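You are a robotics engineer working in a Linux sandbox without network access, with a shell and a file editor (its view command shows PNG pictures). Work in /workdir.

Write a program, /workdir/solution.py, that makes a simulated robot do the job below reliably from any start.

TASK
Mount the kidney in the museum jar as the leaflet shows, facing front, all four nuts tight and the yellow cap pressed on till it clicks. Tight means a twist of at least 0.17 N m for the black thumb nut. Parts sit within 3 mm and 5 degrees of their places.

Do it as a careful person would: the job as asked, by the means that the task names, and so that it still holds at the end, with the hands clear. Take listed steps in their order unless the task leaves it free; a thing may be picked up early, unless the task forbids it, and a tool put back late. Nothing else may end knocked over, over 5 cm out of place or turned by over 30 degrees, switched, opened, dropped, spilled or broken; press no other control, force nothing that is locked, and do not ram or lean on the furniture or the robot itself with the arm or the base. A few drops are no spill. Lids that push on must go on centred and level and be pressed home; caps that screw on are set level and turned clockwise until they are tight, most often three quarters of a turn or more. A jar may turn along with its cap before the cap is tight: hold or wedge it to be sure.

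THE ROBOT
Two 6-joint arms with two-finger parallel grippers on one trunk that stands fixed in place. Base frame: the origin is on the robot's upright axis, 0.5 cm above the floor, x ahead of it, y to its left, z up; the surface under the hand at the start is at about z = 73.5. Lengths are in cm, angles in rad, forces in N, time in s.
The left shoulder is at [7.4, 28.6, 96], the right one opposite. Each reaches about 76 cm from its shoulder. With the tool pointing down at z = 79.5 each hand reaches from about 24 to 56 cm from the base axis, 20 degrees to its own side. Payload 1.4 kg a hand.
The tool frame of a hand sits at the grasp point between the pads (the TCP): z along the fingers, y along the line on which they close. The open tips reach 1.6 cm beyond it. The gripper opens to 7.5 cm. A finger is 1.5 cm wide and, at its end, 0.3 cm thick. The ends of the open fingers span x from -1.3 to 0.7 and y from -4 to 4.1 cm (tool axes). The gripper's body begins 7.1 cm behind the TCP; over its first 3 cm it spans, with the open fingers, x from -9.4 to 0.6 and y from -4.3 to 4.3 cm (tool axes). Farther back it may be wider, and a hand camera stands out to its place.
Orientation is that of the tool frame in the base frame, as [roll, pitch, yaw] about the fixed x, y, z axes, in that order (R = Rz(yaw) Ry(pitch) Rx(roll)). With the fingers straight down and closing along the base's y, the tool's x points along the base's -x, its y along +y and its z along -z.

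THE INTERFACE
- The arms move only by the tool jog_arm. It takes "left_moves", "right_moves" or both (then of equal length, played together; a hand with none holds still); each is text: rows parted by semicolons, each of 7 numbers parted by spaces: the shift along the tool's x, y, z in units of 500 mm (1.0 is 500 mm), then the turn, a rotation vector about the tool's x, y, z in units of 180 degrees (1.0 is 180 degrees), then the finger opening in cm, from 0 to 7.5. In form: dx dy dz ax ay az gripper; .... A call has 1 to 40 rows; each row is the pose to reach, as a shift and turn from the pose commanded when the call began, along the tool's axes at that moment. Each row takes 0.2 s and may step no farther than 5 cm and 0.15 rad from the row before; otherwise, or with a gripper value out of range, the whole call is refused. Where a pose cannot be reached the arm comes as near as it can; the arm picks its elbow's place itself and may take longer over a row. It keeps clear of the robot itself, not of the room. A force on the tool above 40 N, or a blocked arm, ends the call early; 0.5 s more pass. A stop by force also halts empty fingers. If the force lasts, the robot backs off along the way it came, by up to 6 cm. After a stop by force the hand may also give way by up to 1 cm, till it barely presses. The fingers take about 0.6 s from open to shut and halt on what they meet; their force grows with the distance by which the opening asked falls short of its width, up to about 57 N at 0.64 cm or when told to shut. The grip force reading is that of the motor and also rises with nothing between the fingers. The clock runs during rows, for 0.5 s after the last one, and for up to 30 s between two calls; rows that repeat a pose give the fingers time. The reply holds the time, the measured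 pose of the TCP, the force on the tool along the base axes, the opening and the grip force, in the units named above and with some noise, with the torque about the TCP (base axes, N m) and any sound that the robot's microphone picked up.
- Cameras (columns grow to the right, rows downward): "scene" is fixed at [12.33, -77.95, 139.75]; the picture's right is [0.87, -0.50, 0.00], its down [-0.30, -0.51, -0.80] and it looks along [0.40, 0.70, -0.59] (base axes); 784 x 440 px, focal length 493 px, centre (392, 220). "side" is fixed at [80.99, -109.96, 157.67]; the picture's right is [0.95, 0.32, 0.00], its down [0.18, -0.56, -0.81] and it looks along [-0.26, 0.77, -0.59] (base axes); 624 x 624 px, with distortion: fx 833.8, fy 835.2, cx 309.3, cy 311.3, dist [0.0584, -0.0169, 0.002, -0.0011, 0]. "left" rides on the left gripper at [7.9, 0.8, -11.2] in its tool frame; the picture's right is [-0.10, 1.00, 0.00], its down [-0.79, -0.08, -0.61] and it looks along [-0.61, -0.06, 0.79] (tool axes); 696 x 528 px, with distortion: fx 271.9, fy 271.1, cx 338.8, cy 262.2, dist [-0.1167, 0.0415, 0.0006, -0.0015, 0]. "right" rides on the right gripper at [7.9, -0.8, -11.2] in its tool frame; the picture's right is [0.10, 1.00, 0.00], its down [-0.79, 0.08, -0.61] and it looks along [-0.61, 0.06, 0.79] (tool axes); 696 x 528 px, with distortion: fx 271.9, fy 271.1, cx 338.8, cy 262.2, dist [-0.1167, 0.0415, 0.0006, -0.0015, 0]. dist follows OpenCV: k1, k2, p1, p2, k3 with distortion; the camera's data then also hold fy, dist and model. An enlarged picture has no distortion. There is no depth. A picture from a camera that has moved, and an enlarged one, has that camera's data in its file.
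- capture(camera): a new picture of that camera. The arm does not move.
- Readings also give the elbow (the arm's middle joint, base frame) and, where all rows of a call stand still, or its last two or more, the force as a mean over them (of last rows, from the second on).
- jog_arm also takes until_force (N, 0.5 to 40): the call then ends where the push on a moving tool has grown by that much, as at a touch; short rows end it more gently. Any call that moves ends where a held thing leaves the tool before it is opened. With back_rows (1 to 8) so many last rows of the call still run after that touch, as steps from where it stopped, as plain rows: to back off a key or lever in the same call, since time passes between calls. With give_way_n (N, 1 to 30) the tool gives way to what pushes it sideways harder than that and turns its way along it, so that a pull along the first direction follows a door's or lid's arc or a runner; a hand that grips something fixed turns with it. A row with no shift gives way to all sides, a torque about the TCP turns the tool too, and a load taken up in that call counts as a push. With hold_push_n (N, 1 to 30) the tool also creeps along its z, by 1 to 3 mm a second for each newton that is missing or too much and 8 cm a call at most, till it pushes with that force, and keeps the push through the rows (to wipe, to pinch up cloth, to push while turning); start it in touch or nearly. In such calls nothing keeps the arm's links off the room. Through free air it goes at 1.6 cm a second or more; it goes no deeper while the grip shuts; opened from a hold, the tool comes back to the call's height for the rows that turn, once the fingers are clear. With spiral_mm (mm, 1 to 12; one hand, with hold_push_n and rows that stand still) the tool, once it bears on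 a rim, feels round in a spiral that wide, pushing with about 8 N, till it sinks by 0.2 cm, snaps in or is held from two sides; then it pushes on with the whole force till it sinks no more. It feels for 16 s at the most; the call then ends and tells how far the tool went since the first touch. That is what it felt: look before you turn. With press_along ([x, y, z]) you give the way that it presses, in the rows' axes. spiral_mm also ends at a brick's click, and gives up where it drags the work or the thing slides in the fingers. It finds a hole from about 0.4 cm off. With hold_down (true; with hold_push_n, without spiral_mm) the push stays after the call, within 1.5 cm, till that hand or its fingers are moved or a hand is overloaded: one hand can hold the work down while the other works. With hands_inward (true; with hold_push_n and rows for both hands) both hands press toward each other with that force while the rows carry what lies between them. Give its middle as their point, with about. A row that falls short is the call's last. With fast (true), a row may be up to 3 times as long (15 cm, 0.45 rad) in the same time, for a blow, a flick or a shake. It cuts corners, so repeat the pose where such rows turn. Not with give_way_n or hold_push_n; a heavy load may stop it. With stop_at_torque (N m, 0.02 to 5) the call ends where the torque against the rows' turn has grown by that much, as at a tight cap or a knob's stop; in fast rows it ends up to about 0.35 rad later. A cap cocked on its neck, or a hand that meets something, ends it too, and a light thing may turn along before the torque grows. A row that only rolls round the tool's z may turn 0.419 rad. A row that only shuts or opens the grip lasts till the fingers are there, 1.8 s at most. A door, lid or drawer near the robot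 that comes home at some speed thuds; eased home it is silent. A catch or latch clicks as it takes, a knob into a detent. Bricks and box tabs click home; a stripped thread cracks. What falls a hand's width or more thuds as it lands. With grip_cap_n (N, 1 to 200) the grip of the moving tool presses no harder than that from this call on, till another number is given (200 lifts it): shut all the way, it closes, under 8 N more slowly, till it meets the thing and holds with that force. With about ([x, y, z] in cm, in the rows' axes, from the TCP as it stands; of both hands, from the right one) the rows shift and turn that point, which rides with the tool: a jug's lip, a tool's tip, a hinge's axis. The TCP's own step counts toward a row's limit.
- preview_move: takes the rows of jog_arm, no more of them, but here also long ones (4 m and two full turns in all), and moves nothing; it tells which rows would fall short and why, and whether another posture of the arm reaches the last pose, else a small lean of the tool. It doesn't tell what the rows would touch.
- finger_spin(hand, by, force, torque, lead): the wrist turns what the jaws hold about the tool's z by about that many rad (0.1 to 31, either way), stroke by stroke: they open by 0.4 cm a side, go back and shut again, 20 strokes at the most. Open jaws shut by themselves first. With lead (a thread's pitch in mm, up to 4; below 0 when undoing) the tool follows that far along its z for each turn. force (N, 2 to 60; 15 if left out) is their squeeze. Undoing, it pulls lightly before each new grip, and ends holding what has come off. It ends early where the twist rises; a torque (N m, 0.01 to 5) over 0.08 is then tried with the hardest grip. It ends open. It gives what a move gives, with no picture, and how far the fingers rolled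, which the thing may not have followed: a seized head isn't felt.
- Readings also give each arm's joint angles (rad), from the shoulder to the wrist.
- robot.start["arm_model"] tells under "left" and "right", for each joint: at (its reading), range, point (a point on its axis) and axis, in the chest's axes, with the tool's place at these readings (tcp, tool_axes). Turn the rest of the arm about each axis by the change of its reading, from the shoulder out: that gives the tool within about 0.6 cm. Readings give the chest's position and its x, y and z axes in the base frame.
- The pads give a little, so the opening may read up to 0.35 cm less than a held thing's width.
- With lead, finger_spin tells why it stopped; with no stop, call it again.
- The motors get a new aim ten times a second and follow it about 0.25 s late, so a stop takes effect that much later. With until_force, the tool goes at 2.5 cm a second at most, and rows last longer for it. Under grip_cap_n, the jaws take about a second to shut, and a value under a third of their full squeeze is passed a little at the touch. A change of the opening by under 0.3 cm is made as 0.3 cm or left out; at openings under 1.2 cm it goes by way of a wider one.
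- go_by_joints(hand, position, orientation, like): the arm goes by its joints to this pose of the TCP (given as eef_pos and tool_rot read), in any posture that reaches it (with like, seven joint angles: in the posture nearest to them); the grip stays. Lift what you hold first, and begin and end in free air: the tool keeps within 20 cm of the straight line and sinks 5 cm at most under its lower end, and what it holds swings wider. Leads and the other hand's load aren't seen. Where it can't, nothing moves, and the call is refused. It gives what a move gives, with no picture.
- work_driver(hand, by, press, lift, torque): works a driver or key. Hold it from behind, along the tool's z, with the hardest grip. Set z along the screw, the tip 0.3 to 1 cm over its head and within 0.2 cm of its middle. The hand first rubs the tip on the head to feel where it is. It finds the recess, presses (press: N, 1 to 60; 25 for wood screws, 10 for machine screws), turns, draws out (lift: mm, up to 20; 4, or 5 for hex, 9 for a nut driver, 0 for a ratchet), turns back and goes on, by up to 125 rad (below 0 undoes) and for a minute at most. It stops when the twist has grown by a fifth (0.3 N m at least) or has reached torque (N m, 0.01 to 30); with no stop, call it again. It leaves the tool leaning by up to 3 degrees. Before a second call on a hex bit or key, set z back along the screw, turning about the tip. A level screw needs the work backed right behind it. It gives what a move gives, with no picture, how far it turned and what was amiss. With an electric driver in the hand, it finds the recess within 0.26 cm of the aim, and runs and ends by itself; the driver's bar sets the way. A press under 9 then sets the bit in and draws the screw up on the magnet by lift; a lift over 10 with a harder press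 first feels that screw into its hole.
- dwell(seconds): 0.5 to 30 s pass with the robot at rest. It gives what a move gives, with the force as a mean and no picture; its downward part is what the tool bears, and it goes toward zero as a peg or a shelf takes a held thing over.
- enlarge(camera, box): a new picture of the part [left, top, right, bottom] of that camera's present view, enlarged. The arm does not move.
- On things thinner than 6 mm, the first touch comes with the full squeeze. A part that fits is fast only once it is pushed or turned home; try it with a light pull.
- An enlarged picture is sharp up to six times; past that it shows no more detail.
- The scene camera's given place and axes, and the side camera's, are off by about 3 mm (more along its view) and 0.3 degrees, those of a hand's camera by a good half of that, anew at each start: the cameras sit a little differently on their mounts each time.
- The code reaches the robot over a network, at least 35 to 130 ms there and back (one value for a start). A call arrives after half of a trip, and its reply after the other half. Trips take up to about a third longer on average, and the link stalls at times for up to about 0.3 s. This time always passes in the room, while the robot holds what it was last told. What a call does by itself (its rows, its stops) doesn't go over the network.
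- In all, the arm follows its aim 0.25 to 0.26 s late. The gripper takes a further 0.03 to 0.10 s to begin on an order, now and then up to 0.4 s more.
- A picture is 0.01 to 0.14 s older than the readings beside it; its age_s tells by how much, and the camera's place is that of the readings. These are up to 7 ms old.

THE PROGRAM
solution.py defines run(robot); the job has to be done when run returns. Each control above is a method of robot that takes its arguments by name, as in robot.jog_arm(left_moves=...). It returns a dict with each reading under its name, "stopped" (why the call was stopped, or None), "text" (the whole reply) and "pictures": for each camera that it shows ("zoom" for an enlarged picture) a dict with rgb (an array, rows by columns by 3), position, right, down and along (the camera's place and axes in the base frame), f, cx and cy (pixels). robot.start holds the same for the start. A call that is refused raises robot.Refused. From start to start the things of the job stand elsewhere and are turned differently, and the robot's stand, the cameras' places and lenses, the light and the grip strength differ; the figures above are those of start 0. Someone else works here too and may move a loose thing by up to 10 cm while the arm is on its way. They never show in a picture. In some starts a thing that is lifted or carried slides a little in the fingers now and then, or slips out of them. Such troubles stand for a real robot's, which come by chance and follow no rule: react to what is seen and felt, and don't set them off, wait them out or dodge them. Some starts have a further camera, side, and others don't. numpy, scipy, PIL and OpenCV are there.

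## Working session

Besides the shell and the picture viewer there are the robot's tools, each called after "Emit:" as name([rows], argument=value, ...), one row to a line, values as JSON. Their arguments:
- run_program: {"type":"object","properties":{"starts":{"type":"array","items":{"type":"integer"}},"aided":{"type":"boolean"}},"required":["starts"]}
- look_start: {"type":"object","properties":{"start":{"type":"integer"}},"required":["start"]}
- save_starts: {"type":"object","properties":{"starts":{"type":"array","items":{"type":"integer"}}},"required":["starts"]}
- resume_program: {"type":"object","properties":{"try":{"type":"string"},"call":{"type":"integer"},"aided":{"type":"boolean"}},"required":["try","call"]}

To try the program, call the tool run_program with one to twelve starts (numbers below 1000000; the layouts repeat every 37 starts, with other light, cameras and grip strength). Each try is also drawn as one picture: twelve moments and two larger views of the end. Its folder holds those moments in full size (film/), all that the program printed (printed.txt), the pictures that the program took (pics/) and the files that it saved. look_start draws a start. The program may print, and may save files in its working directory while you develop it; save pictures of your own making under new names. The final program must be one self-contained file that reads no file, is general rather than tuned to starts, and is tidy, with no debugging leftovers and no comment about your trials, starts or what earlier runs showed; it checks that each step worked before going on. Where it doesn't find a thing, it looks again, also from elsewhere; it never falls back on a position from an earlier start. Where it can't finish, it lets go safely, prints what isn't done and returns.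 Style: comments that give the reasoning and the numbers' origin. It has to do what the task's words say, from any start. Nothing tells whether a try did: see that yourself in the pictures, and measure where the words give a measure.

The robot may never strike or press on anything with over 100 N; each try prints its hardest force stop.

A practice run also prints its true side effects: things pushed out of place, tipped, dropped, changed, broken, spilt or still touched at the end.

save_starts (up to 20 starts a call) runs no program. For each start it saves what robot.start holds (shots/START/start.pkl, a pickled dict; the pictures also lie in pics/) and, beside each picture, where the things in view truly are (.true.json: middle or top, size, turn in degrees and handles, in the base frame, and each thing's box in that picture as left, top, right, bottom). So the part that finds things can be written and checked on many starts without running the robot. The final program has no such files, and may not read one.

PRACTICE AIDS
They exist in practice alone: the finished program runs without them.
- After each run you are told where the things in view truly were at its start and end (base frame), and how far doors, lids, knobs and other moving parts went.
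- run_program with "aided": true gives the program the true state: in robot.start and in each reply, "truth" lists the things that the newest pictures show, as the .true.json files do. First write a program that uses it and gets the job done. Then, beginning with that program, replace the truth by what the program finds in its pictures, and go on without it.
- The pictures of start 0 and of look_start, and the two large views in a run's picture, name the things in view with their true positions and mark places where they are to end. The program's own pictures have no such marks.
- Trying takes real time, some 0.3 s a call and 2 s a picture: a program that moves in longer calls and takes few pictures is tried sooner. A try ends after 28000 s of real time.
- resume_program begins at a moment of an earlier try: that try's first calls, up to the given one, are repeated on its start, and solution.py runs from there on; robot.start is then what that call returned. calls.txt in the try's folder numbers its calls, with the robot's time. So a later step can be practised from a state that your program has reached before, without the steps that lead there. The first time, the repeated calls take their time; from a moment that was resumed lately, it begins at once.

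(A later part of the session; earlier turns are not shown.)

View /workdir/v/m.jpg

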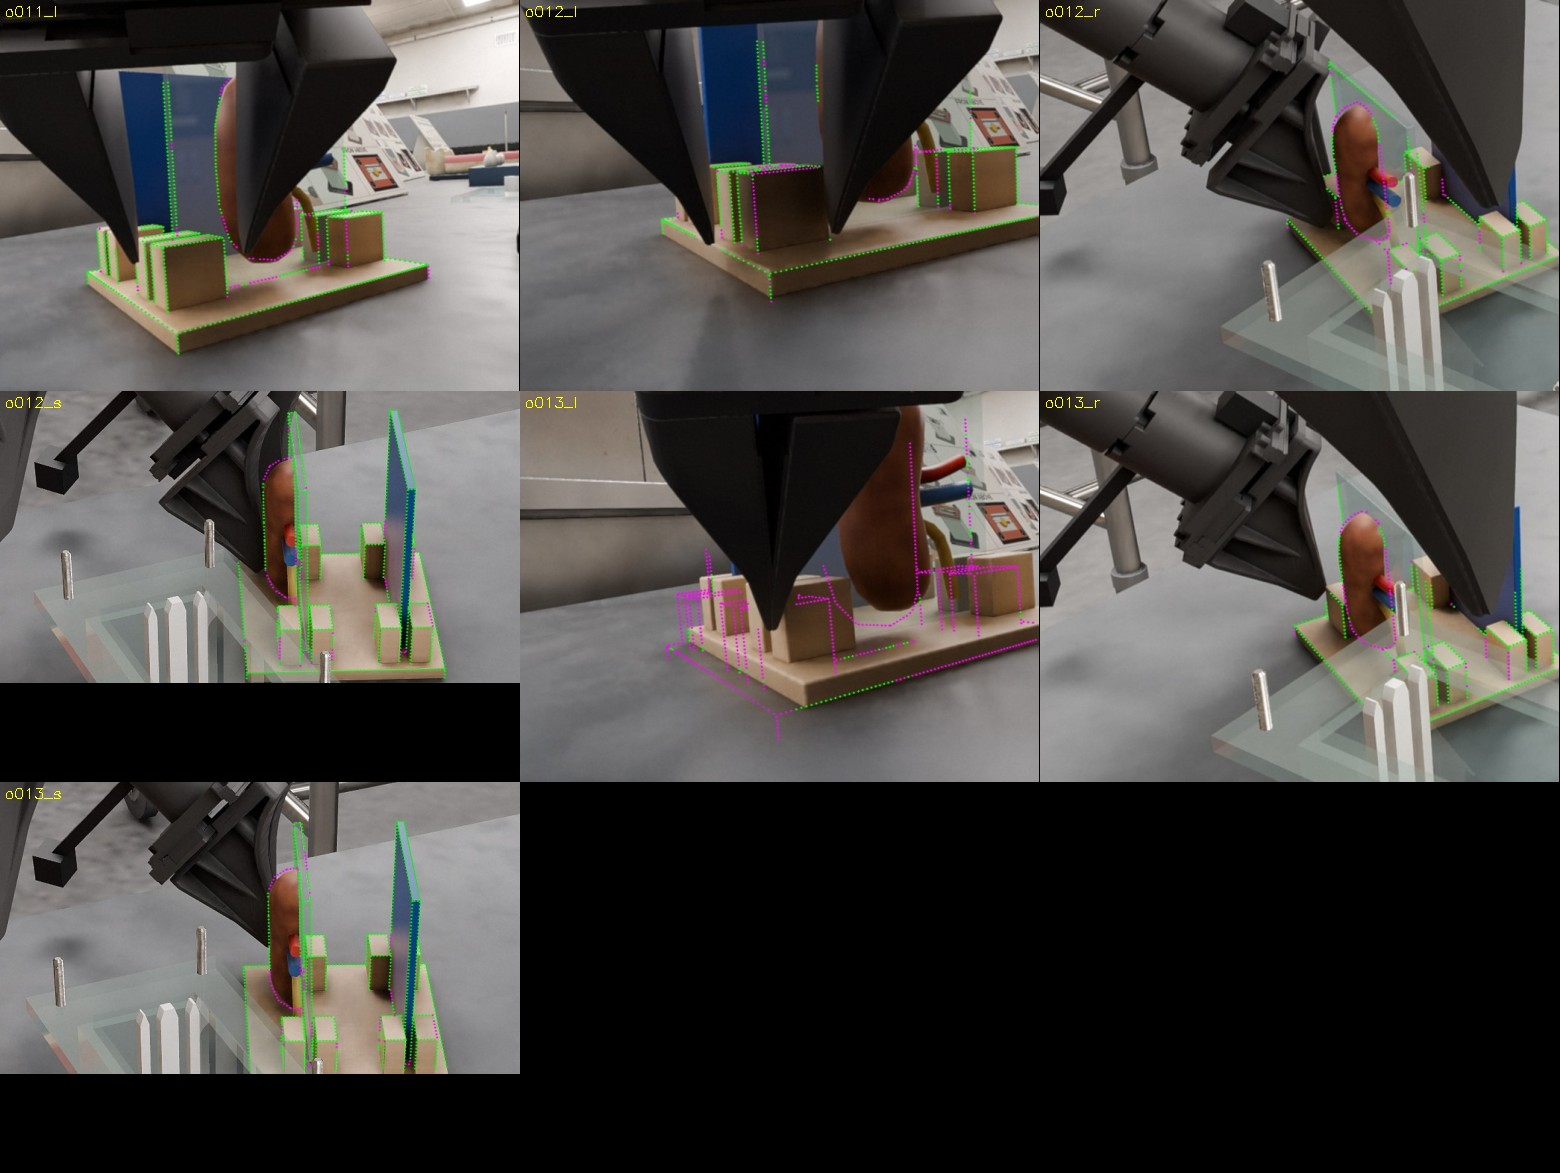

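```bash
cd /workdir && ls && wc -l p/* && cat p/1_base.py p/2_shapes.py
```

```text
L
__pycache__
m
mk
p
pics
pl
runs
shots
solution.py
src
start0
t1.py
t2.py
t3.py
t4.py
v
   154 p/1_base.py
   243 p/2_shapes.py
   456 p/3_vision.py
   187 p/4_arms.py
   243 p/5_bench.py
   193 p/6_hands.py
   141 p/7_slide.py
   359 p/8_job.py
   143 p/9_dev.py
  2119 total
"""Mount the kidney in the museum jar, in the order of the leaflet.

HEADER
"""
import re
from dataclasses import dataclass, replace
from functools import lru_cache

import cv2
import numpy as np
from scipy.linalg import block_diag
from scipy.spatial import ConvexHull
from scipy.spatial.distance import cdist
from scipy.spatial.transform import Rotation

DEG = np.pi / 180


class Trouble(Exception):
    """A step did not work out."""


# ---------------------------------------------------------------------------
# Poses are 4 x 4 matrices. These helpers broadcast over arrays of them.
# ---------------------------------------------------------------------------

def shift(x=0.0, y=0.0, z=0.0):
    p = np.stack(np.broadcast_arrays(x, y, z), -1)
    T = np.tile(np.eye(4), p.shape[:-1] + (1, 1))
    T[..., :3, 3] = p
    return T


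def turn(axis, angle):
    i, j = {"x": (1, 2), "y": (2, 0), "z": (0, 1)}[axis]
    T = np.tile(np.eye(4), np.shape(angle) + (1, 1))
    T[..., i, i] = T[..., j, j] = np.cos(angle)
    T[..., j, i] = np.sin(angle)
    T[..., i, j] = -np.sin(angle)
    return T


inv = np.linalg.inv


def apply(T, points):
    """Points (n x 3) carried by a pose, or by each of several poses."""
    return np.asarray(points, float) @ np.swapaxes(T[..., :3, :3], -1, -2) + T[..., None, :3, 3]


def nudge(T, step):
    """T after a shift and a rotation vector, both in its own axes."""
    D = shift(*step[:3])
    D[:3, :3] = Rotation.from_rotvec(step[3:]).as_matrix()
    return T @ D


def gap(A, B):
    """The step that nudges A into B."""
    D = inv(A) @ B
    return np.r_[D[:3, 3], Rotation.from_matrix(D[:3, :3]).as_rotvec()]


def norm(v):
    return np.linalg.norm(v, axis=-1)


def unit(v):
    return np.asarray(v, float) / np.maximum(norm(v), 1e-12)[..., None]


def yaw_of(T):
    return np.arctan2(T[..., 1, 0], T[..., 0, 0])


def wrap(angle):
    return (angle + np.pi) % (2 * np.pi) - np.pi


def grid(*values):
    """All combinations of the given values, one to a row."""
    return np.stack(np.meshgrid(*values, indexing="ij"), -1).reshape(-1, len(values)).astype(float)


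# ---------------------------------------------------------------------------
# Kinematics. Lengths and limits are those of robot.start["arm_model"], with
# each joint counted from the posture in which the upper arm stands upright and
# the forearm and the hand point straight ahead.
# ---------------------------------------------------------------------------

SHOULDERS = {"left": shift(6, 30, 96), "right": shift(6, -30, 96)}
JOINTS = [("z", (0, 0, 0)), ("y", (2, 0, 0)), ("y", (0, 0, 26.4)),
          ("y", (24.5, 0, 6)), ("z", (7.4, 0, 0)), ("x", (0, 0, 0))]
WRIST_TO_TOOL = shift(16.63, 0, -4.4) @ turn("y", np.pi / 2)
LOWEST = np.array([-2.5, -1.535, -1.535, -1.535, -1.535, -2.059])
HIGHEST = np.array([2.5, 2.059, 1.483, 1.535, 1.535, 2.059])
PAD = (-0.05, 0.0, 1.0)    # the middle of a fingertip's gripping face, in tool axes
PAD_HEIGHT = 0.78          # how far the tip's lowest corner lies under it, at 25 to 55 degrees of lean


def links(q):
    """The frames of the six joints and of the tool, seen from the shoulder."""
    T, frames = np.eye(4), []
    for i, (axis, offset) in enumerate(JOINTS):
        T = T @ shift(*offset) @ turn(axis, q[..., i])
        frames.append(T)
    return frames + [T @ WRIST_TO_TOOL]


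def forward(q):
    return links(q)[-1]


def inverse(T):
    """Joint angles (elbow up) for tool poses seen from the shoulder, and the reach left over."""
    W = T @ inv(WRIST_TO_TOOL)
    swing = np.arctan2(W[..., 1, 3], W[..., 0, 3])
    W = turn("z", -swing) @ W
    pitch = np.arctan2(-W[..., 2, 0], W[..., 0, 0])
    out = W[..., 0, 3] - 2 - 7.4 * np.cos(pitch)
    up = W[..., 2, 3] + 7.4 * np.sin(pitch)
    upper, fore, span = 26.4, np.hypot(24.5, 6), np.hypot(out, up)
    bend = np.arccos(np.clip((span ** 2 - upper ** 2 - fore ** 2) / (2 * upper * fore), -1, 1))
    shoulder = np.arctan2(out, up) - np.arctan2(fore * np.sin(bend), upper + fore * np.cos(bend))
    elbow = bend - np.arctan2(24.5, 6)
    q = np.stack([swing, shoulder, elbow, pitch - shoulder - elbow,
                  np.arcsin(np.clip(W[..., 1, 0], -1, 1)), np.arctan2(-W[..., 1, 2], W[..., 1, 1])], -1)
    return q, upper + fore - span


def jacobian(q, point=(0, 0, 0)):
    """How a point of the tool shifts and turns (shoulder axes) with each joint."""
    *frames, tool = links(q)
    axes = np.array([F[:3, "xyz".index(axis)] for F, (axis, _) in zip(frames, JOINTS)])
    levers = apply(tool, [point]) - [F[:3, 3] for F in frames]
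    return np.vstack([np.cross(axes, levers).T, axes.T])


def weight_torques(q):
    """What the arm's own weight puts on each joint (N m), from rough masses of its links."""
    frames = links(q)
    p = [F[..., :3, 3] / 100 for F in frames]
    masses = [(1, 1.2, (p[1] + p[2]) / 2), (2, 0.9, (p[2] + p[3]) / 2),
              (3, 0.8, 0.3 * p[3] + 0.7 * p[4]), (5, 0.8, p[5] + 0.08 * frames[5][..., :3, 0])]
    return np.stack([sum((np.cross(at - p[j], [0, 0, -9.8 * kg]) * frames[j][..., :3, "xyz".index(axis)]).sum(-1)
                         for link, kg, at in masses if link >= j)
                     for j, (axis, _) in enumerate(JOINTS)], -1)


def leaning(heading, lean):
    """A tool with its pads at the origin, closing level, leant from straight down toward a heading."""
    return turn("z", heading) @ turn("y", np.pi - lean) @ inv(shift(*PAD))


# ---------------------------------------------------------------------------
# Shapes. Sizes in cm, measured on close-up pictures from several sides. Each
# thing has its origin under its middle, x along its long side and z up; the
# jar's label and the kidney face -y.
# ---------------------------------------------------------------------------

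# How an outline shows: the change of colour from outside to inside (zeros: any
# change), and the grey levels a pixel at which it counts as clear.
LOOKS = {"dark": ([-1 / 3] * 3, 3.0), "bright": ([1 / 3] * 3, 3.0), "red": ([1, -0.5, -0.5], 5.0),
         "blue": ([-0.8, -0.2, 1], 3.0), "yellow": ([0.5, 0.5, -1], 5.0), "wood": ([1, 0, -0.7], 3.0),
         "plain": ([0, 0, 0], 2.5), "steel": ([0, 0, 0], 5.0), "glass": ([0, 0, 0], 1.3)}

STUDS = np.array([[-6.8, 3.9], [6.8, -3.9], [6.8, 3.9], [-6.8, -3.9]])   # crosswise, as nuts are tightened
STUD_TOP = 16.73
JAR_FLOOR = 2.2
FLANGE_TOP = 14.0
FRONT_GROOVE, REAR_GROOVE = 0.355, 1.955      # y of their middles; they are 0.62 wide
SHEET_HEIGHT = 11.2
GASKET_THICKNESS, LID_THICKNESS = 0.4, 0.8
LID_TOP = FLANGE_TOP + GASKET_THICKNESS + LID_THICKNESS
NECK_TOP = 2.8
REST_HEIGHT = 1.4
NUT_HEIGHT, NUT_WIDTH = 1.4, 2.5
THREAD_START, PITCH = 0.48, 0.08              # a nut slides down its stud to this height over the lid; M5
CAP_HEIGHT = 1.6
CAP_DEPTH, CAP_SNAP = 1.28, 0.12              # how far the cap goes over the neck, and the last of that under force


def both(half):
    return -half, half


def lathe(profile, x=0.0, y=0.0, n=32):
    """Points on upright circles, given as (radius, z)."""
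    a = np.arange(n) * 2 * np.pi / n
    return np.vstack([np.c_[x + r * np.cos(a), y + r * np.sin(a), np.full(n, z)] for r, z in profile])


def rectangle(half_x, half_y, z):
    return grid(both(half_x), both(half_y), [z])[[0, 1, 3, 2]]


class Shape:
    """Edges to look for, solids that hide what lies behind them, and boxes to keep clear of."""

    def __init__(self):
        self.edges = np.zeros((0, 18))
        self.solids = []
        self.boxes = np.zeros((0, 3, 2))
        self.points = np.zeros((0, 3))

    def add(self, edges, look, weight, crease):
        """Edges are (end, end, normal, normal). Facets of a round side make no crease."""
        tint, level = LOOKS[look]
        rows = [np.r_[a, b, m, n, tint, level, weight, crease * (np.dot(m, n) < 0.6)] for a, b, m, n in edges]
        self.edges = np.vstack([self.edges, rows])

    def convex(self, points, look=None, weight=1.0, crease=0.0, solid=True, above=-np.inf):
        """A convex part. Edges no higher than `above` are left out: shadows blur them."""
        hull = ConvexHull(points)
        planes = hull.equations
        if solid:
            self.solids.append(np.unique(planes.round(5), axis=0))
        if look:
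            edges = [(*points[np.delete(hull.simplices[i], k)], planes[i, :3], planes[j, :3])
                     for i, neighbours in enumerate(hull.neighbors) for k, j in enumerate(neighbours)
                     if j > i and planes[i, :3] @ planes[j, :3] < 0.99999]
            self.add([e for e in edges if max(e[0][2], e[1][2]) > above + 1e-3], look, weight, crease)

    def opening(self, rim, look, weight=1.0, crease=1.0):
        """The rim of a hole in a top face."""
        edges = []
        for a, b in zip(rim, np.roll(rim, -1, 0)):
            wall = unit(np.cross(b - a, [0, 0, 1]))
            edges.append((a, b, [0, 0, 1], wall * np.sign(wall @ (rim.mean(0) - a))))
        self.add(edges, look, weight, crease)

    def box(self, x, y, z):
        """Room that the thing takes up. Returns the corners; points every 1.5 cm mark the box's edges."""
        self.boxes = np.vstack([self.boxes, [np.sort([x, y, z])]])
        points = grid(*[np.linspace(a, b, int(abs(b - a) / 1.5) + 2) for a, b in (x, y, z)])
        on_faces = sum(np.isin(points[:, i], ends) for i, ends in enumerate((x, y, z)))
        self.points = np.vstack([self.points, points[on_faces >= 2]])
        return grid(x, y, z)


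def jar_shape():
    s = Shape()
    s.box(both(9), both(6.5), (0, 1.52))
    s.box(both(5.8), both(3.4), (1.52, FLANGE_TOP))
    s.convex(np.vstack([grid(both(9), both(6.38), (0.12, 1.4)), grid(both(8.88), both(6.5), (0.12, 1.4)),
                        grid(both(8.88), both(6.38), (0, 1.52))]), "dark", above=0.12)
    s.convex(s.box(both(8.2), both(5.3), (13.2, FLANGE_TOP)), "glass", 0.7, 0.5, solid=False)
    for x in (-5.2, -4.6), (4.6, 5.2):
        for a, b in (-0.46, 0.04), (0.67, 1.64), (2.27, 2.8):
            s.convex(np.vstack([grid(x, (a, b), (JAR_FLOOR, 13.1)), grid(x, (a + 0.2, b - 0.2), [13.71])]),
                     "plain", 0.6, 0.5)
    for x, y in STUDS:
        s.box((x - 0.25, x + 0.25), (y - 0.25, y + 0.25), (FLANGE_TOP, STUD_TOP))
        s.convex(lathe([(0.25, FLANGE_TOP), (0.25, STUD_TOP - 0.17), (0.14, STUD_TOP)], x, y, 16), "steel", 1.5)
    return s


def holder_shape():
    s = Shape()
    s.convex(s.box(both(7), both(6), (0, 0.78)), "wood", crease=0.5, above=0)
    for x in (-6.38, -3.62), (3.62, 6.38):
        for y in (-4.0, -2.73), (-2.06, -0.83), (2.0, 3.28), (3.94, 5.18):
            s.convex(s.box(x, y, (0.78, 3.38)), "steel", 0.5, 1.0, above=0.78)
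    return s


def plate_shape():
    s = Shape()
    s.convex(s.box(both(5.1), both(0.22), (0, SHEET_HEIGHT)), "blue", crease=0.3)
    return s


def mount_shape():
    s = Shape()
    s.convex(s.box(both(5.1), both(0.23), (0, SHEET_HEIGHT)), "glass", crease=0.6, solid=False)
    for x, depth, z in [((-2.9, 1.2), 0.95, (3.2, 8.2)), ((-2.6, 1.2), 1.35, (2.4, 9)), ((-2.2, 0.8), 2.05, (1.5, 9.7)),
                        ((-1.6, 0.8), 1.4, (1, 10.15)), ((1, 3.05), 1.05, (1, 5)), ((1, 3.6), 1.2, (5, 7.3))]:
        s.box(x, (-depth, -0.23), z)        # the kidney, then its ureter and its vessels
    # The kidney is a low dome on this outline (x, z). It is known less well than the glass.
    outline = np.array([(-3, 5.6), (-2.92, 7.4), (-2.5, 9), (-1.5, 10), (-0.45, 10.22), (0.5, 10), (1.05, 9.2),
                        (1, 2), (0.55, 1.25), (-0.4, 0.98), (-1.5, 1.2), (-2.45, 2.2), (-2.92, 3.8)])
    middle = np.array([-1, 5.6])
    s.convex(np.vstack([np.insert(middle + (outline - middle) * scale, 1, y, axis=1) for y, scale in
                        ((-0.23, 1), (-0.9, (0.97, 0.98)), (-1.6, (0.7, 0.9)), (-2.05, (0.25, 0.7)))]), "red", 0.3)
    return s


def gasket_shape():
    s = Shape()
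    z = (0, GASKET_THICKNESS)
    s.convex(s.box(both(8.2), both(5.3), z), "red", crease=0.3, solid=False)
    s.opening(rectangle(5.19, 2.8, GASKET_THICKNESS), "red", crease=0.3)
    for side in -1, 1:
        s.convex(grid(both(8.2), (2.8 * side, 5.3 * side), z))
        s.convex(grid((5.19 * side, 8.2 * side), both(5.3), z))
    for x, y in STUDS:
        s.opening(lathe([(0.3, GASKET_THICKNESS)], x, y), "red", 2.0)
    return s


def rest_shape():
    s = Shape()
    s.box(both(3.6), both(1.2), (0, 0.8))
    for x in (-5, -3.6), (3.6, 5):
        s.convex(s.box(x, both(6.2), (0, REST_HEIGHT)))
    return s


def lid_shape():
    s = Shape()
    s.convex(s.box(both(8.2), both(5.3), (0, LID_THICKNESS)), "glass", crease=0.7, solid=False)
    s.box(both(1), both(1), (LID_THICKNESS, NECK_TOP))
    s.convex(lathe([(1.0, LID_THICKNESS), (1.0, NECK_TOP)]), "steel", 2.0, 1.0)
    s.opening(lathe([(0.58, NECK_TOP)]), "steel", 2.0)
    for x, y in STUDS:
        s.opening(lathe([(0.32, LID_THICKNESS)], x, y), "glass")
    return s


def nut_shape():
    s = Shape()
    s.box(both(1.1), both(1.1), (0, NUT_HEIGHT))
    s.convex(lathe([(0.75, 0), (0.75, 0.45)]), "dark", 0.7)
    s.convex(lathe([(1.17, 0.42), (1.28, 0.52), (1.28, 1.2), (1.17, 1.3)]), "dark", 0.5)
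    s.convex(lathe([(1.17, 1.3), (1.17, NUT_HEIGHT)]), "plain", 1.0, 1.0, above=1.3)      # its top shines grey
    s.opening(lathe([(0.275, NUT_HEIGHT)]), "bright", 2.0)
    return s


def cap_shape():
    s = Shape()
    s.box(both(1.2), both(1.2), (0, CAP_HEIGHT))
    s.convex(lathe([(1.35, 0), (1.35, 1.5), (1.25, CAP_HEIGHT)]), "yellow")
    return s


# A finger from its tip to its root: tool z, the x of its two edges, and its thickness.
FINGER = np.array([(1.6, -0.55, 0.45, 0.22), (0, -1.75, 0.65, 0.48), (-1, -2.45, 0.67, 0.65), (-3, -3.9, 0.75, 1.33),
                   (-4.4, -5.3, 0.85, 1.85), (-5.7, -9.3, 1.0, 2.4), (-9, -9.4, 1.0, 2.4)])


def finger_outline(opening):
    """The fingertips as the hand's own camera sees them: the mean over many mountings of the camera."""
    s = Shape()
    path = np.array([(-2.39, 0, -0.94), (-1.74, 0, 0.08), (-0.49, 0, 1.44), (0.47, 0.02, 1.47), (0.61, 0.23, 1.45),
                     (0.64, 0.46, 0.03), (0.66, 0.69, -1.34), (0.72, 1.31, -3.01)]) + [-0.04, opening / 2, -0.02]
    for side in -1, 1:
        for a, b in zip(path * [1, side, 1], path[1:] * [1, side, 1]):
            to_eye = unit([7.9, 0, -11.2] - a)
            out = 0.1 * side * unit(np.cross(to_eye, b - a))
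            s.add([(a, b, out + to_eye, out - to_eye)], "dark", 1, 0)
    return s


@lru_cache
def hand_shape(opening):
    """What of a hand hides things, with 1 mm to spare."""
    s = Shape()
    for side in -1, 1:
        for part in FINGER[:3], FINGER[2:5], FINGER[4:]:
            s.convex(np.vstack([grid((a - 0.1, b + 0.1), side * (opening / 2 + np.array([-0.1, t + 0.1])), [z + 0.1])
                                for z, a, b, t in part]))
    s.convex(grid((-9.4, 0.8), both(4.6), (-6.3, -10.1)))
    s.convex(grid((-8, -1.2), both(3.3), (-10, -24)))
    s.convex(grid((-1.2, 7), both(1.2), (-11.8, -13)))
    s.convex(grid((6.9, 10.1), both(2), (-10.7, -13.9)))
    return s


@lru_cache
def hand_balls(opening):
    """A hand as balls (x, y, z, radius): points on the fingers, then body, motor and camera."""
    balls = []
    for z in 1.6, 1.0, 0.4, -0.3, -1, -1.8, -2.6, -3.5, -4.4, -5.1, -5.7, -7.3, -9:
        a, b, thickness = (np.interp(-z, -FINGER[:, 0], FINGER[:, i]) for i in (1, 2, 3))
        y = opening / 2 + np.array([0, thickness])
        balls.append(grid(np.linspace(a, b, min(int(b - a) + 2, 6)), np.r_[y, -y], [z], [0]))
    return np.vstack(balls + [grid((-7.8, -4.4, -1), (-2.7, 0, 2.7), [-8.6], [1.8]),
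                              grid((-8.8, -6, -2.8, 0), both(3.7), [-7.7], [0.8]),
                              grid([-4.4], [0], (-11.5, -15), [3.4]),
                              [(1.5, 0, -12, 1), (4.5, 0, -12, 1), (8.3, 0, -12, 2)]])


# The wrist in the frame of the fourth joint and the forearm in that of the third, as balls.
WRIST_BALLS = np.array([(0, 0, 0, 4.2), (3.7, 0, 1.5, 4), (7.4, 0, 0, 3.5), (7.4, 0, 3, 4), (7.4, 0, 6.5, 4)])
FOREARM_BALLS = np.array([(0, 0, 0, 5.5)] + [(x, 0, 6, 4) for x in (4, 8, 12, 16, 20)])


def arm_shape(q):
    """What of an arm hides things, seen from its shoulder: upper arm, forearm and wrist."""
    s, frames = Shape(), links(q)
    s.convex(apply(frames[1], grid(both(4.5), both(4.5), (-4, 31))))
    s.convex(apply(frames[2], grid((-2, 27), both(4), (0, 10))))
    s.convex(apply(frames[3], grid((-3.5, 11), both(4), (-3.5, 10))))
    return s
```

```bash
cd /workdir && cat p/3_vision.py
```

```text
# ---------------------------------------------------------------------------
# The belief: where the things are and how the arms' readings err, as one
# Gaussian that each picture sharpens (an iterated Kalman filter). The things
# thus double as calibration targets for the arms.
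# ---------------------------------------------------------------------------

SEEN = 0.42        # an outline counts as found from this fit on: wrong places give up to 0.35, right ones 0.6 and more


def on_table(distance, angle):
    """The spread of a pose that can only slide and turn on a level top."""
    return [distance, distance, 0, 0, 0, angle]


class Frame:
    """An uncertain pose that rides on a parent frame."""

    def __init__(self, belief, T, parent, spread):
        self.belief, self.value, self.parent = belief, T, parent
        self.slots = len(belief.covariance) + np.arange(len(spread))
        self.shape = None
        self.placed = True
        belief.covariance = block_diag(belief.covariance, np.diag(np.square(spread)))
        belief.frames.append(self)

    def local(self):
        return self.value

    def move(self, step):
        self.value = nudge(self.value, step)

    def twists(self):
        """The nudge that each of its numbers gives it."""
        return np.eye(6)

    def chain(self):
        return [self] + (self.parent.chain() if self.parent else [])

    @property
    def known(self):
        return all(frame.placed for frame in self.chain())

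    @property
    def pose(self):
        return self.parent.pose @ self.local() if self.parent else self.local()

    def loosen(self, spread):
        self.belief.covariance[self.slots, self.slots] += np.square(spread)


class Thing(Frame):
    def __init__(self, belief, name, shape):
        super().__init__(belief, np.eye(4), None, np.zeros(6))
        self.name, self.shape, self.placed = name, shape, False
        self.round = name in ("nut", "cap")

    def put(self, parent, T, spread):
        """Forget what was known: the thing is now about at T on that parent."""
        self.parent, self.value, self.placed = parent, T, True
        self.belief.covariance[self.slots] = self.belief.covariance[:, self.slots] = 0
        self.loosen(spread)


class Tool(Frame):
    """The true tool, given the joint readings. Each joint has an offset and some play, and gives under the
    arm's weight; the first one bears no weight, and trails its motor by the backlash of its gears instead."""

    # Sizes, from fits of the hand cameras' true poses to their readings (rad; rad; rad, then rad per N m).
    OFFSET = np.array([0.005, 0.015, 0.015, 0.04, 0.03, 0.06])
    PLAY = np.array([0.8, 0.8, 0.8, 1.5, 2.0, 2.5]) * 1e-3
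    GIVE = np.array([2, 0.8, 0.8, 7, 7, 0]) * 1e-3

    def __init__(self, belief, shoulder):
        super().__init__(belief, np.r_[np.zeros(12), self.GIVE], shoulder, np.r_[self.OFFSET, self.PLAY, 0.6 * self.GIVE])
        self.readings = np.zeros(6)
        self.slack = 0.0          # where the first joint lies in its backlash, from -1 to 1

    def loads(self, q):
        return weight_torques(q) + [self.slack, 0, 0, 0, 0, 0]

    def error(self, q):
        offset, play, give = self.value.reshape(3, 6)
        return offset + play + give * self.loads(q)

    def local(self):
        return forward(self.readings + self.error(self.readings))

    def move(self, step):
        self.value = self.value + step

    def twists(self):
        R = self.local()[:3, :3].T
        J = block_diag(R, R) @ jacobian(self.readings + self.error(self.readings))
        return np.hstack([J, J, J * self.loads(self.readings)])

    def read(self, q):
        """Take new readings. What was learnt of the play fades as the arm moves."""
        kept = np.exp(-np.abs(q - self.readings).max() / 0.1)
        self.slack = np.clip(self.slack - (q - self.readings)[0] / self.GIVE[0], -1, 1)
        self.readings = q
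        self.value = self.value * np.repeat([1, kept, 1], 6)
        self.belief.covariance[self.slots[6:12]] *= kept
        self.belief.covariance[:, self.slots[6:12]] *= kept
        self.loosen(np.r_[np.zeros(6), self.PLAY * np.sqrt(1 - kept ** 2), np.zeros(6)])


class View:
    """An enlarged (hence undistorted) picture. It holds good until its camera moves."""

    def __init__(self, picture, camera):
        self.camera, self.rgb, self.f = camera, picture["rgb"], picture["f"]
        self.centre = np.array([picture["cx"], picture["cy"]]) - 0.5
        self.size = np.array(self.rgb.shape[1::-1])
        self.smooth = cv2.GaussianBlur(self.rgb.astype(np.float32), (0, 0), 0.9)

    def project(self, points):
        seen = apply(inv(self.camera.pose), points)
        return seen[..., :2] / np.maximum(seen[..., 2:], 1e-3) * self.f + self.centre

    def sample(self, pixels):
        u, v = np.moveaxis(pixels.clip(-9, 9999).astype(np.float32), -1, 0)
        return cv2.remap(self.smooth, u, v, cv2.INTER_LINEAR, borderMode=cv2.BORDER_REPLICATE)


class Outline:
    """Points along the edges of a thing that a view should show, and the edges found beside them."""

    SPACING = 5        # pixels between the points
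    KEPT = 8           # edges kept for each point

    def __init__(self, view, thing):
        self.view, self.thing = view, thing
        E, W, C = thing.shape.edges, thing.pose, view.camera.pose
        a, b, first, second = E[:, 0:3], E[:, 3:6], E[:, 6:9], E[:, 9:12]
        eye = (inv(W) @ C)[:3, 3]
        facing = [((eye - a) * n).sum(1) > 0 for n in (first, second)]
        rim = facing[0] != facing[1]
        shown = rim | (facing[0] & facing[1] & (E[:, 17] > 0))
        length = norm(view.project(apply(W, a)) - view.project(apply(W, b))).clip(0, 1500) * shown
        ends = np.cumsum(length)
        along = np.arange(self.SPACING / 2, ends[-1], self.SPACING)
        i = np.searchsorted(ends, along)
        points = b[i] + (a[i] - b[i]) * ((ends[i] - along) / length[i])[:, None]
        outward = unit(np.cross(b[i] - a[i], points - eye))
        outward = outward * np.sign((outward * (first + second)[i]).sum(1))[:, None] @ W[:3, :3].T
        world = apply(W, points)
        pixels = view.project(world)
        pixel_size = norm(world - C[:3, 3])[:, None] / view.f
        good = (pixels > 4).all(1) & (pixels < view.size - 5).all(1)
        good[good] = ~thing.belief.hidden(C[:3, 3], world[good])
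        # An outline that runs right beside something nearer would be taken for that one's.
        beside = world + (2.5 * outward + 10 * unit(C[:3, 3] - world)) * pixel_size
        check = good & rim[i]
        good[check] = ~thing.belief.hidden(C[:3, 3], beside[check])
        i = i[good]
        self.points, self.pixels, self.pixel_size = points[good], pixels[good], pixel_size[good, 0]
        self.normals = unit((outward[good] @ C[:3, :3])[:, :2])
        self.tint, self.level = E[i, 12:15] * rim[i, None], E[i, 15]
        self.weight = E[i, 16] * np.where(rim[i], 1, E[i, 17])
        self.stride = np.clip(length[i] / 20, 0.7, 2.5)

    def search(self, reach):
        """Find the strongest edges within `reach` pixels across the outline, averaging along it."""
        across = np.arange(-reach - 2, reach + 3)
        line = self.pixels[:, None] + self.normals[:, None] * across[:, None]
        tangent = (self.normals[:, ::-1] * [1, -1] * self.stride[:, None])[:, None]
        profile = sum(self.view.sample(line + k * tangent) for k in range(-2, 3)) / 5
        change = (profile[:, :-2] - profile[:, 2:]) / 2
        slope = np.where(self.tint.any(1)[:, None], np.einsum("nsc,nc->ns", change, self.tint), norm(change) / 1.73)
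        before, here, after = slope[:, :-2], slope[:, 1:-1], slope[:, 2:]
        peaks = np.where((here > before) & (here >= after) & (here > 0), here, 0)
        places = across[2:-2] + (0.5 * (before - after) / np.minimum(before - 2 * here + after, -1e-6)).clip(-0.5, 0.5)
        best = np.argsort(-peaks, axis=1)[:, :self.KEPT]
        peaks = np.take_along_axis(peaks, best, 1) ** 2
        self.places = np.take_along_axis(places, best, 1)
        self.clarity = peaks / (peaks + self.level[:, None] ** 2 + 0.02 * peaks[:, :1])

    def slopes(self):
        """How far each point moves across the outline (pixels) with each number of the belief."""
        C = self.view.camera.pose
        world = apply(self.thing.pose, self.points)
        seen = apply(inv(C), world)
        depth = seen[:, 2:]
        pull = np.c_[self.normals, -(self.normals * seen[:, :2] / depth).sum(1)] * self.view.f / depth @ C[:3, :3].T
        return self.thing.belief.slopes(self.thing, self.view.camera, world, pull)

    def matches(self):
        """For each point, how much better an edge lies under it now than a little to its sides (up to 1)."""
        now = ((self.view.project(apply(self.thing.pose, self.points)) - self.pixels) * self.normals).sum(1)
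        blur = np.hypot(1.0, 0.02 / self.pixel_size)[:, None]
        chance = np.mean([nearest_edge(self.places, self.clarity, now + k, blur)[1] for k in (-7, -5, 5, 7)])
        return (nearest_edge(self.places, self.clarity, now, blur)[1] - chance) / max(0.8 - chance, 0.3)


def nearest_edge(places, clarity, now, blur):
    """The way to the edge that each point most likely belongs to, and the trust in it."""
    likely = clarity * np.exp(-0.5 * ((places - now[:, None]) / blur) ** 2)
    return (likely * places).sum(1) / (likely.sum(1) + 1e-12) - now, likely.max(1) / (likely.max(1) + 0.25)


class Belief:
    def __init__(self):
        self.frames = []
        self.covariance = np.zeros((0, 0))
        self.random = np.random.default_rng(0)

    def save(self):
        return self.covariance.copy(), [(f.value, f.parent, f.placed) for f in self.frames]

    def restore(self, saved):
        self.covariance = saved[0].copy()
        for frame, state in zip(self.frames, saved[1]):
            frame.value, frame.parent, frame.placed = state

    def move(self, step):
        for frame in self.frames:
            frame.move(step[frame.slots])

    def hidden(self, eye, points):
        """Which points have a solid between them and the eye."""
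        if len(points) > 4000:
            return np.concatenate([self.hidden(eye, part) for part in np.array_split(points, len(points) // 2000)])
        out = np.zeros(len(points), bool)
        for frame in self.frames:
            if frame.known and frame.shape and len(points):
                planes = (np.vstack(frame.shape.solids) @ inv(frame.pose)).astype(np.float32)
                starts = np.cumsum([0] + [len(s) for s in frame.shape.solids[:-1]])
                rate = planes[:, :3] @ (points - eye).astype(np.float32).T + np.float32(1e-9)
                # Solids count 0.1 mm smaller, so that they don't hide their own edges.
                cut = -(planes[:, :3] @ eye + planes[:, 3] + 0.01).astype(np.float32)[:, None] / rate
                enters = np.maximum.reduceat(np.where(rate < 0, cut, 0), starts).clip(0, None)
                leaves = np.minimum.reduceat(np.where(rate > 0, cut, 1), starts).clip(None, 1)
                out |= ((0 < enters) & (enters < leaves)).any(0)
        return out

    def slopes(self, mover, watcher, points, directions):
        """How far points on one frame move along directions, as seen from another, with each number."""
        J = np.zeros((len(points), len(self.covariance)))
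        for frame in set(mover.chain()) ^ set(watcher.chain()):
            W = frame.pose
            local = np.c_[directions @ W[:3, :3], np.cross(points - W[:3, 3], directions) @ W[:3, :3]]
            J[:, frame.slots] = local @ frame.twists() * (1 if frame in mover.chain() else -1)
        return J

    def measure(self, slopes, misses, spread):
        """Take in measurements, each good to `spread`, that exceed what was believed by `misses`."""
        PJ = self.covariance @ slopes.T
        gain = PJ @ inv(slopes @ PJ + np.eye(len(slopes)) * spread ** 2)
        self.move(gain @ misses)
        self.covariance = self.covariance - gain @ PJ.T

    def sight(self, thing, camera, place, spread):
        """Take in that a thing's upright axis passes within `spread` cm of the line of sight to a place."""
        point = np.r_[thing.pose[:2, 3], place[2]]
        across = np.linalg.svd([place - camera.pose[:3, 3]])[2][1:]
        self.measure(self.slopes(thing, camera, np.array([point, point]), across), across @ (place - point), spread)

    def doubt(self, mover, watcher, points=((0, 0, 0),)):
        """The widest standard deviation of points on one frame, as seen from another."""
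        widest = 0
        for point in apply(mover.pose, points):
            J = self.slopes(mover, watcher, np.tile(point, (3, 1)), np.eye(3))
            widest = max(widest, np.linalg.eigvalsh(J @ self.covariance @ J.T)[-1])
        return np.sqrt(widest)

    def _hunt(self, A, places, clarity, weight, gone, width, reach):
        """Cross-entropy search, along the ways in which the belief is least sure, for the step that
        lays most points on edges. Steps count in standard deviations; A turns them into pixels."""
        pick = self.random.choice(len(weight), 300, p=weight / weight.sum())
        _, sizes, ways = np.linalg.svd(A[pick], full_matrices=False)
        ways = ways[:max(1, min(10, (sizes > 0.4 * np.sqrt(len(pick))).sum()))]
        pixels = np.arange(-reach - 1, reach + 2)
        moves = (A[pick] @ ways.T).astype(np.float32)
        blurs = np.geomspace(max(reach / 9, 1.5), 1.3, 9)
        tables = [np.pad((clarity[pick, :, None] * np.exp(-0.5 * ((places[pick, :, None] - pixels[1:-1]) / blur) ** 2))
                         .max(1), ((0, 0), (1, 1))).astype(np.float32).ravel() for blur in blurs]
        rows = np.arange(len(pick)) * len(pixels)
        found = []
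        for start in width * np.array([0.3, 0.7, 1.0, 1.4])[:2 + 2 * (reach > 20)]:
            middle, root = np.zeros(len(ways)), np.eye(len(ways)) * start
            for table in tables:
                steps = middle + self.random.standard_normal((800, len(ways))) @ root.T
                at = (steps.astype(np.float32) @ moves.T + (reach + 1.5)).clip(0, len(pixels) - 1).astype(np.int32)
                score = table[rows + at].sum(1) - 0.4 * ((steps + ways @ gone) ** 2).sum(1)
                best = steps[np.argsort(-score)[:40]]
                middle = best[:12].mean(0)
                root = np.linalg.cholesky(np.atleast_2d(np.cov(best.T)) + 0.12 * root @ root.T)
            found.append((score.max(), middle @ ways))
        return max(found, key=lambda f: f[0])[1]

    def _fit(self, pairs, widths, moved):
        """Lay outlines, given as (view, thing), on their pictures, searching so many standard deviations
        wide in turn. `moved` is how far the mean has come already from where the covariance was centred.
        Returns that anew, and for each outline its fit (0 by chance, 1 at best) and its weight."""
        n = len(moved)
        root = np.linalg.cholesky(self.covariance + 1e-12 * np.eye(n))
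        gone, information = np.linalg.solve(root, moved), np.eye(n)
        for width in widths:
            outlines = [o for o in (Outline(*pair) for pair in pairs) if len(o.points) >= 12]
            if not outlines:
                break
            A = np.vstack([o.slopes() for o in outlines]) @ root
            doubt = np.percentile(norm(A), 95) * width
            reach = int(np.clip(2.5 * doubt, 10, 120))
            for o in outlines:
                o.search(reach)
            places, clarity, pixel_size = (np.concatenate([getattr(o, name) for o in outlines])
                                           for name in ("places", "clarity", "pixel_size"))
            # Errors along an outline hang together: count it as 40 free points at most, each good
            # to 0.6 pixels and to 0.15 mm of the shape.
            weight = np.concatenate([o.weight * min(1, 40 / o.weight.sum()) for o in outlines])
            worth = weight / (0.6 ** 2 + (0.015 / pixel_size) ** 2)
            step = self._hunt(A, places, clarity, weight, gone, width, reach) if doubt > 1.5 else np.zeros(n)
            for blur in np.geomspace(2.2, 0.9, 8):
                way, trust = nearest_edge(places, clarity, A @ step, np.hypot(blur, 0.012 / pixel_size)[:, None])
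                weighted = A.T * (worth * trust)
                information = weighted @ A + np.eye(n)
                step = step + np.linalg.solve(information, weighted @ way - step - gone)
            self.move(root @ step)
            gone += step
        self.covariance = root @ np.linalg.solve(information, root.T)
        return root @ gone, {(o.view, o.thing): (np.average(o.matches(), weights=o.weight), o.weight.sum())
                             for o in outlines}

    def _fit_in_turn(self, views, things):
        """Fit things to one picture after the other, searching wider while an outline fits badly,
        then all outlines that did fit together."""
        prior, moved, fits = self.covariance.copy(), np.zeros(len(self.covariance)), {}
        for view in views:
            before, tries = self.save(), []
            for width in 1, 2, 4:
                self.restore(before)
                step, found = self._fit([(view, thing) for thing in things], (width, 0.3, 0), np.zeros_like(moved))
                tries.append((sum(fit * np.sqrt(weight) for fit, weight in found.values()) / width ** 0.15,
                              step, found, self.save()))
                if all(fit > 0.65 for fit, _ in found.values()):
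                    break
            _, step, found, after = max(tries, key=lambda t: t[0])
            fits.update(found)
            good = any(fit > SEEN for fit, _ in found.values())
            self.restore(after if good else before)
            moved += step * good
        self.covariance = prior
        fits.update(self._fit([pair for pair in fits if fits[pair][0] > SEEN], (0, 0), moved)[1])
        return fits

    def observe(self, views, things):
        """Take in pictures of some things. The first picture can mislead, as of a sheet seen edge on, so
        where they disagree each gets its turn at being first. Returns each thing's fits, best first."""
        before, tries = self.save(), []
        for first in range(max(len(views), 1)):
            self.restore(before)
            fits = self._fit_in_turn(views[first:] + views[:first], things)
            tries.append((sum(fit * np.sqrt(weight) for fit, weight in fits.values()), fits, self.save()))
            if all(fit > 0.6 for fit, _ in fits.values()):
                break
        _, fits, after = max(tries, key=lambda t: t[0])
        self.restore(after)
        return {thing: sorted((fits[v, t][0] for v, t in fits if t is thing), reverse=True) for thing in things}


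# ---------------------------------------------------------------------------
# First guesses, by colour, on a picture laid flat on the table.
# ---------------------------------------------------------------------------

MAP_STEP = 1 / 3
MAP_X, MAP_Y = np.arange(15, 98, MAP_STEP), np.arange(-70, 66, MAP_STEP)     # a little more than the arms reach
YAWS = np.arange(-180, 0, 5) * DEG           # those at which a thing's front is toward the robot

# For each kind: colour, the height at which that shows, half sizes of the patch and of its hole.
PATCHES = {"jar": ("dark", 1.2, (9, 6.5), (5.5, 3.2)), "holder": ("wood", 1.0, (7, 6), (0, 0)),
           "gasket": ("red", 1.8, (8.2, 5.3), (5.2, 2.8)), "lid": (None, 0.7, (8.2, 5.3), (0, 0)),
           "nut": ("dark", 1.0, (1.2, 1.2), (0, 0)), "cap": ("yellow", 1.0, (1.3, 1.3), (0, 0))}


def flatten(view, table, height):
    """A view laid on the level at that height over the table, and which cells of the map it shows."""
    points = grid(MAP_X, MAP_Y, [table.pose[2, 3] + height])
    pixels = view.project(points)
    shown = (pixels > 0).all(1) & (pixels < view.size).all(1)
    shown[shown] = ~table.belief.hidden(view.camera.pose[:3, 3], points[shown])
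    shown = shown.reshape(len(MAP_X), len(MAP_Y))
    flat = view.sample(pixels.reshape(len(MAP_X), len(MAP_Y), 2)) + 8
    if shown.any():
        flat /= np.median(flat[shown], axis=0)       # most of it is grey: this takes out the colour cast
    return flat, shown


def stencil(size, yaw):
    """The x and y, in a thing's own axes, of the cells round it."""
    radius = int((np.hypot(*size) + 2) / MAP_STEP)
    cells = np.arange(-radius, radius + 1) * MAP_STEP
    return apply(turn("z", -yaw), grid(cells, cells, [0]))[:, :2].T.reshape(2, len(cells), -1)


def colour_scores(flat, shown, colour, size, hole):
    """For each yaw and each cell, how much more of a colour a patch there has than its surroundings."""
    flat = np.where(shown[..., None], flat, 1)
    light = flat.mean(2)
    red, green, blue = np.moveaxis(flat, 2, 0) / light
    small = size[0] < 2
    light = light * 80 / cv2.medianBlur((light * 80).clip(1, 255).astype(np.uint8), 25 if small else 121)

    def ramp(value, zero, one):
        return np.clip((value - zero) / (one - zero), 0, 1)

    evidence = shown * {"dark": ramp(light, 0.9, 0.55) * ramp(abs(red - blue), 0.45, 0.25),
                        "red": ramp(red - green, 0.3, 0.5),
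                        "yellow": ramp(green - blue, 0.2, 0.45) * ramp(red - green, 0.55, 0.4),
                        "wood": ramp(red - blue, 0.1, 0.22) * ramp(red - green, 0.45, 0.3)}[colour]
    for yaw in YAWS[:1] if small else YAWS:
        x, y = np.abs(stencil(size, yaw))
        outside = np.hypot(x, y) - size[0] if small else np.maximum(x - size[0], y - size[1])
        patch = (outside < 0) & ~((x < hole[0]) & (y < hole[1]))
        around = (outside > 0.7) & (outside < 2)
        yield cv2.filter2D(evidence.astype(np.float32), -1, patch / patch.sum() - 1.5 * around / around.sum())


def edge_scores(flat, shown, size):
    """For each yaw and each cell, how well edges run along all four sides of a clear rectangle there."""
    light = cv2.GaussianBlur(np.log(flat[..., 0]), (0, 0), 0.8)      # greenish glass shows best in red
    slope = (cv2.Sobel(light, -1, 0, 1) + 1j * cv2.Sobel(light, -1, 1, 0)) / 8
    # Squaring makes an edge count alike from either side; 1 % a cell is a clear edge.
    edges = slope ** 2 / (abs(slope) ** 2 + 0.01 ** 2) * cv2.erode(shown.astype(np.uint8), np.ones((5, 5)))
    for yaw in YAWS:
        x, y = stencil(size, yaw)
        facing = (edges * np.exp(-2j * yaw)).real.astype(np.float32)
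        sides = [(1, (abs(x - end) < 0.35) & (abs(y) < size[1])) for end in both(size[0])]
        sides += [(-1, (abs(y - end) < 0.35) & (abs(x) < size[0])) for end in both(size[1])]
        yield np.prod([cv2.filter2D(sign * facing, -1, side / side.sum()).clip(0.01, 1) for sign, side in sides], 0) ** 0.25


def likeness(view, kind, table):
    colour, height, size, hole = PATCHES[kind]
    flat, shown = flatten(view, table, height)
    scores = colour_scores(flat, shown, colour, size, hole) if colour else edge_scores(flat, shown, size)
    return np.array(list(scores)).clip(0, None), shown


def guesses(views, kind, table, centre):
    """Likely places of that kind of thing, best first, each as (camera, place, yaw). A thing on the table
    shows alike in every view, unlike its picture on the leaflet; and the kit lies round a centre."""
    maps = [likeness(view, kind, table) for view in views]
    accord = sum(np.array([cv2.dilate(s, np.ones((4, 4))) for s in scores]) * shown for scores, shown in maps)
    accord /= sum(shown for _, shown in maps) + 0.5
    accord *= np.exp(-(norm(grid(MAP_X, MAP_Y) - centre) / 50) ** 4).reshape(accord.shape[1:])
    found = []
    for view, (scores, _) in zip(views, maps):
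        merit = accord * np.sqrt(scores)
        best = merit.max(0)
        for i, j in np.argwhere((best == cv2.dilate(best, np.ones((9, 9)))) & (best > 0.01)):
            place = np.array([MAP_X[i], MAP_Y[j], table.pose[2, 3] + PATCHES[kind][1]])
            found.append((best[i, j], view.camera, place, YAWS[merit[:, i, j].argmax()]))
    return [f[1:] for f in sorted(found, key=lambda f: -f[0])]
```

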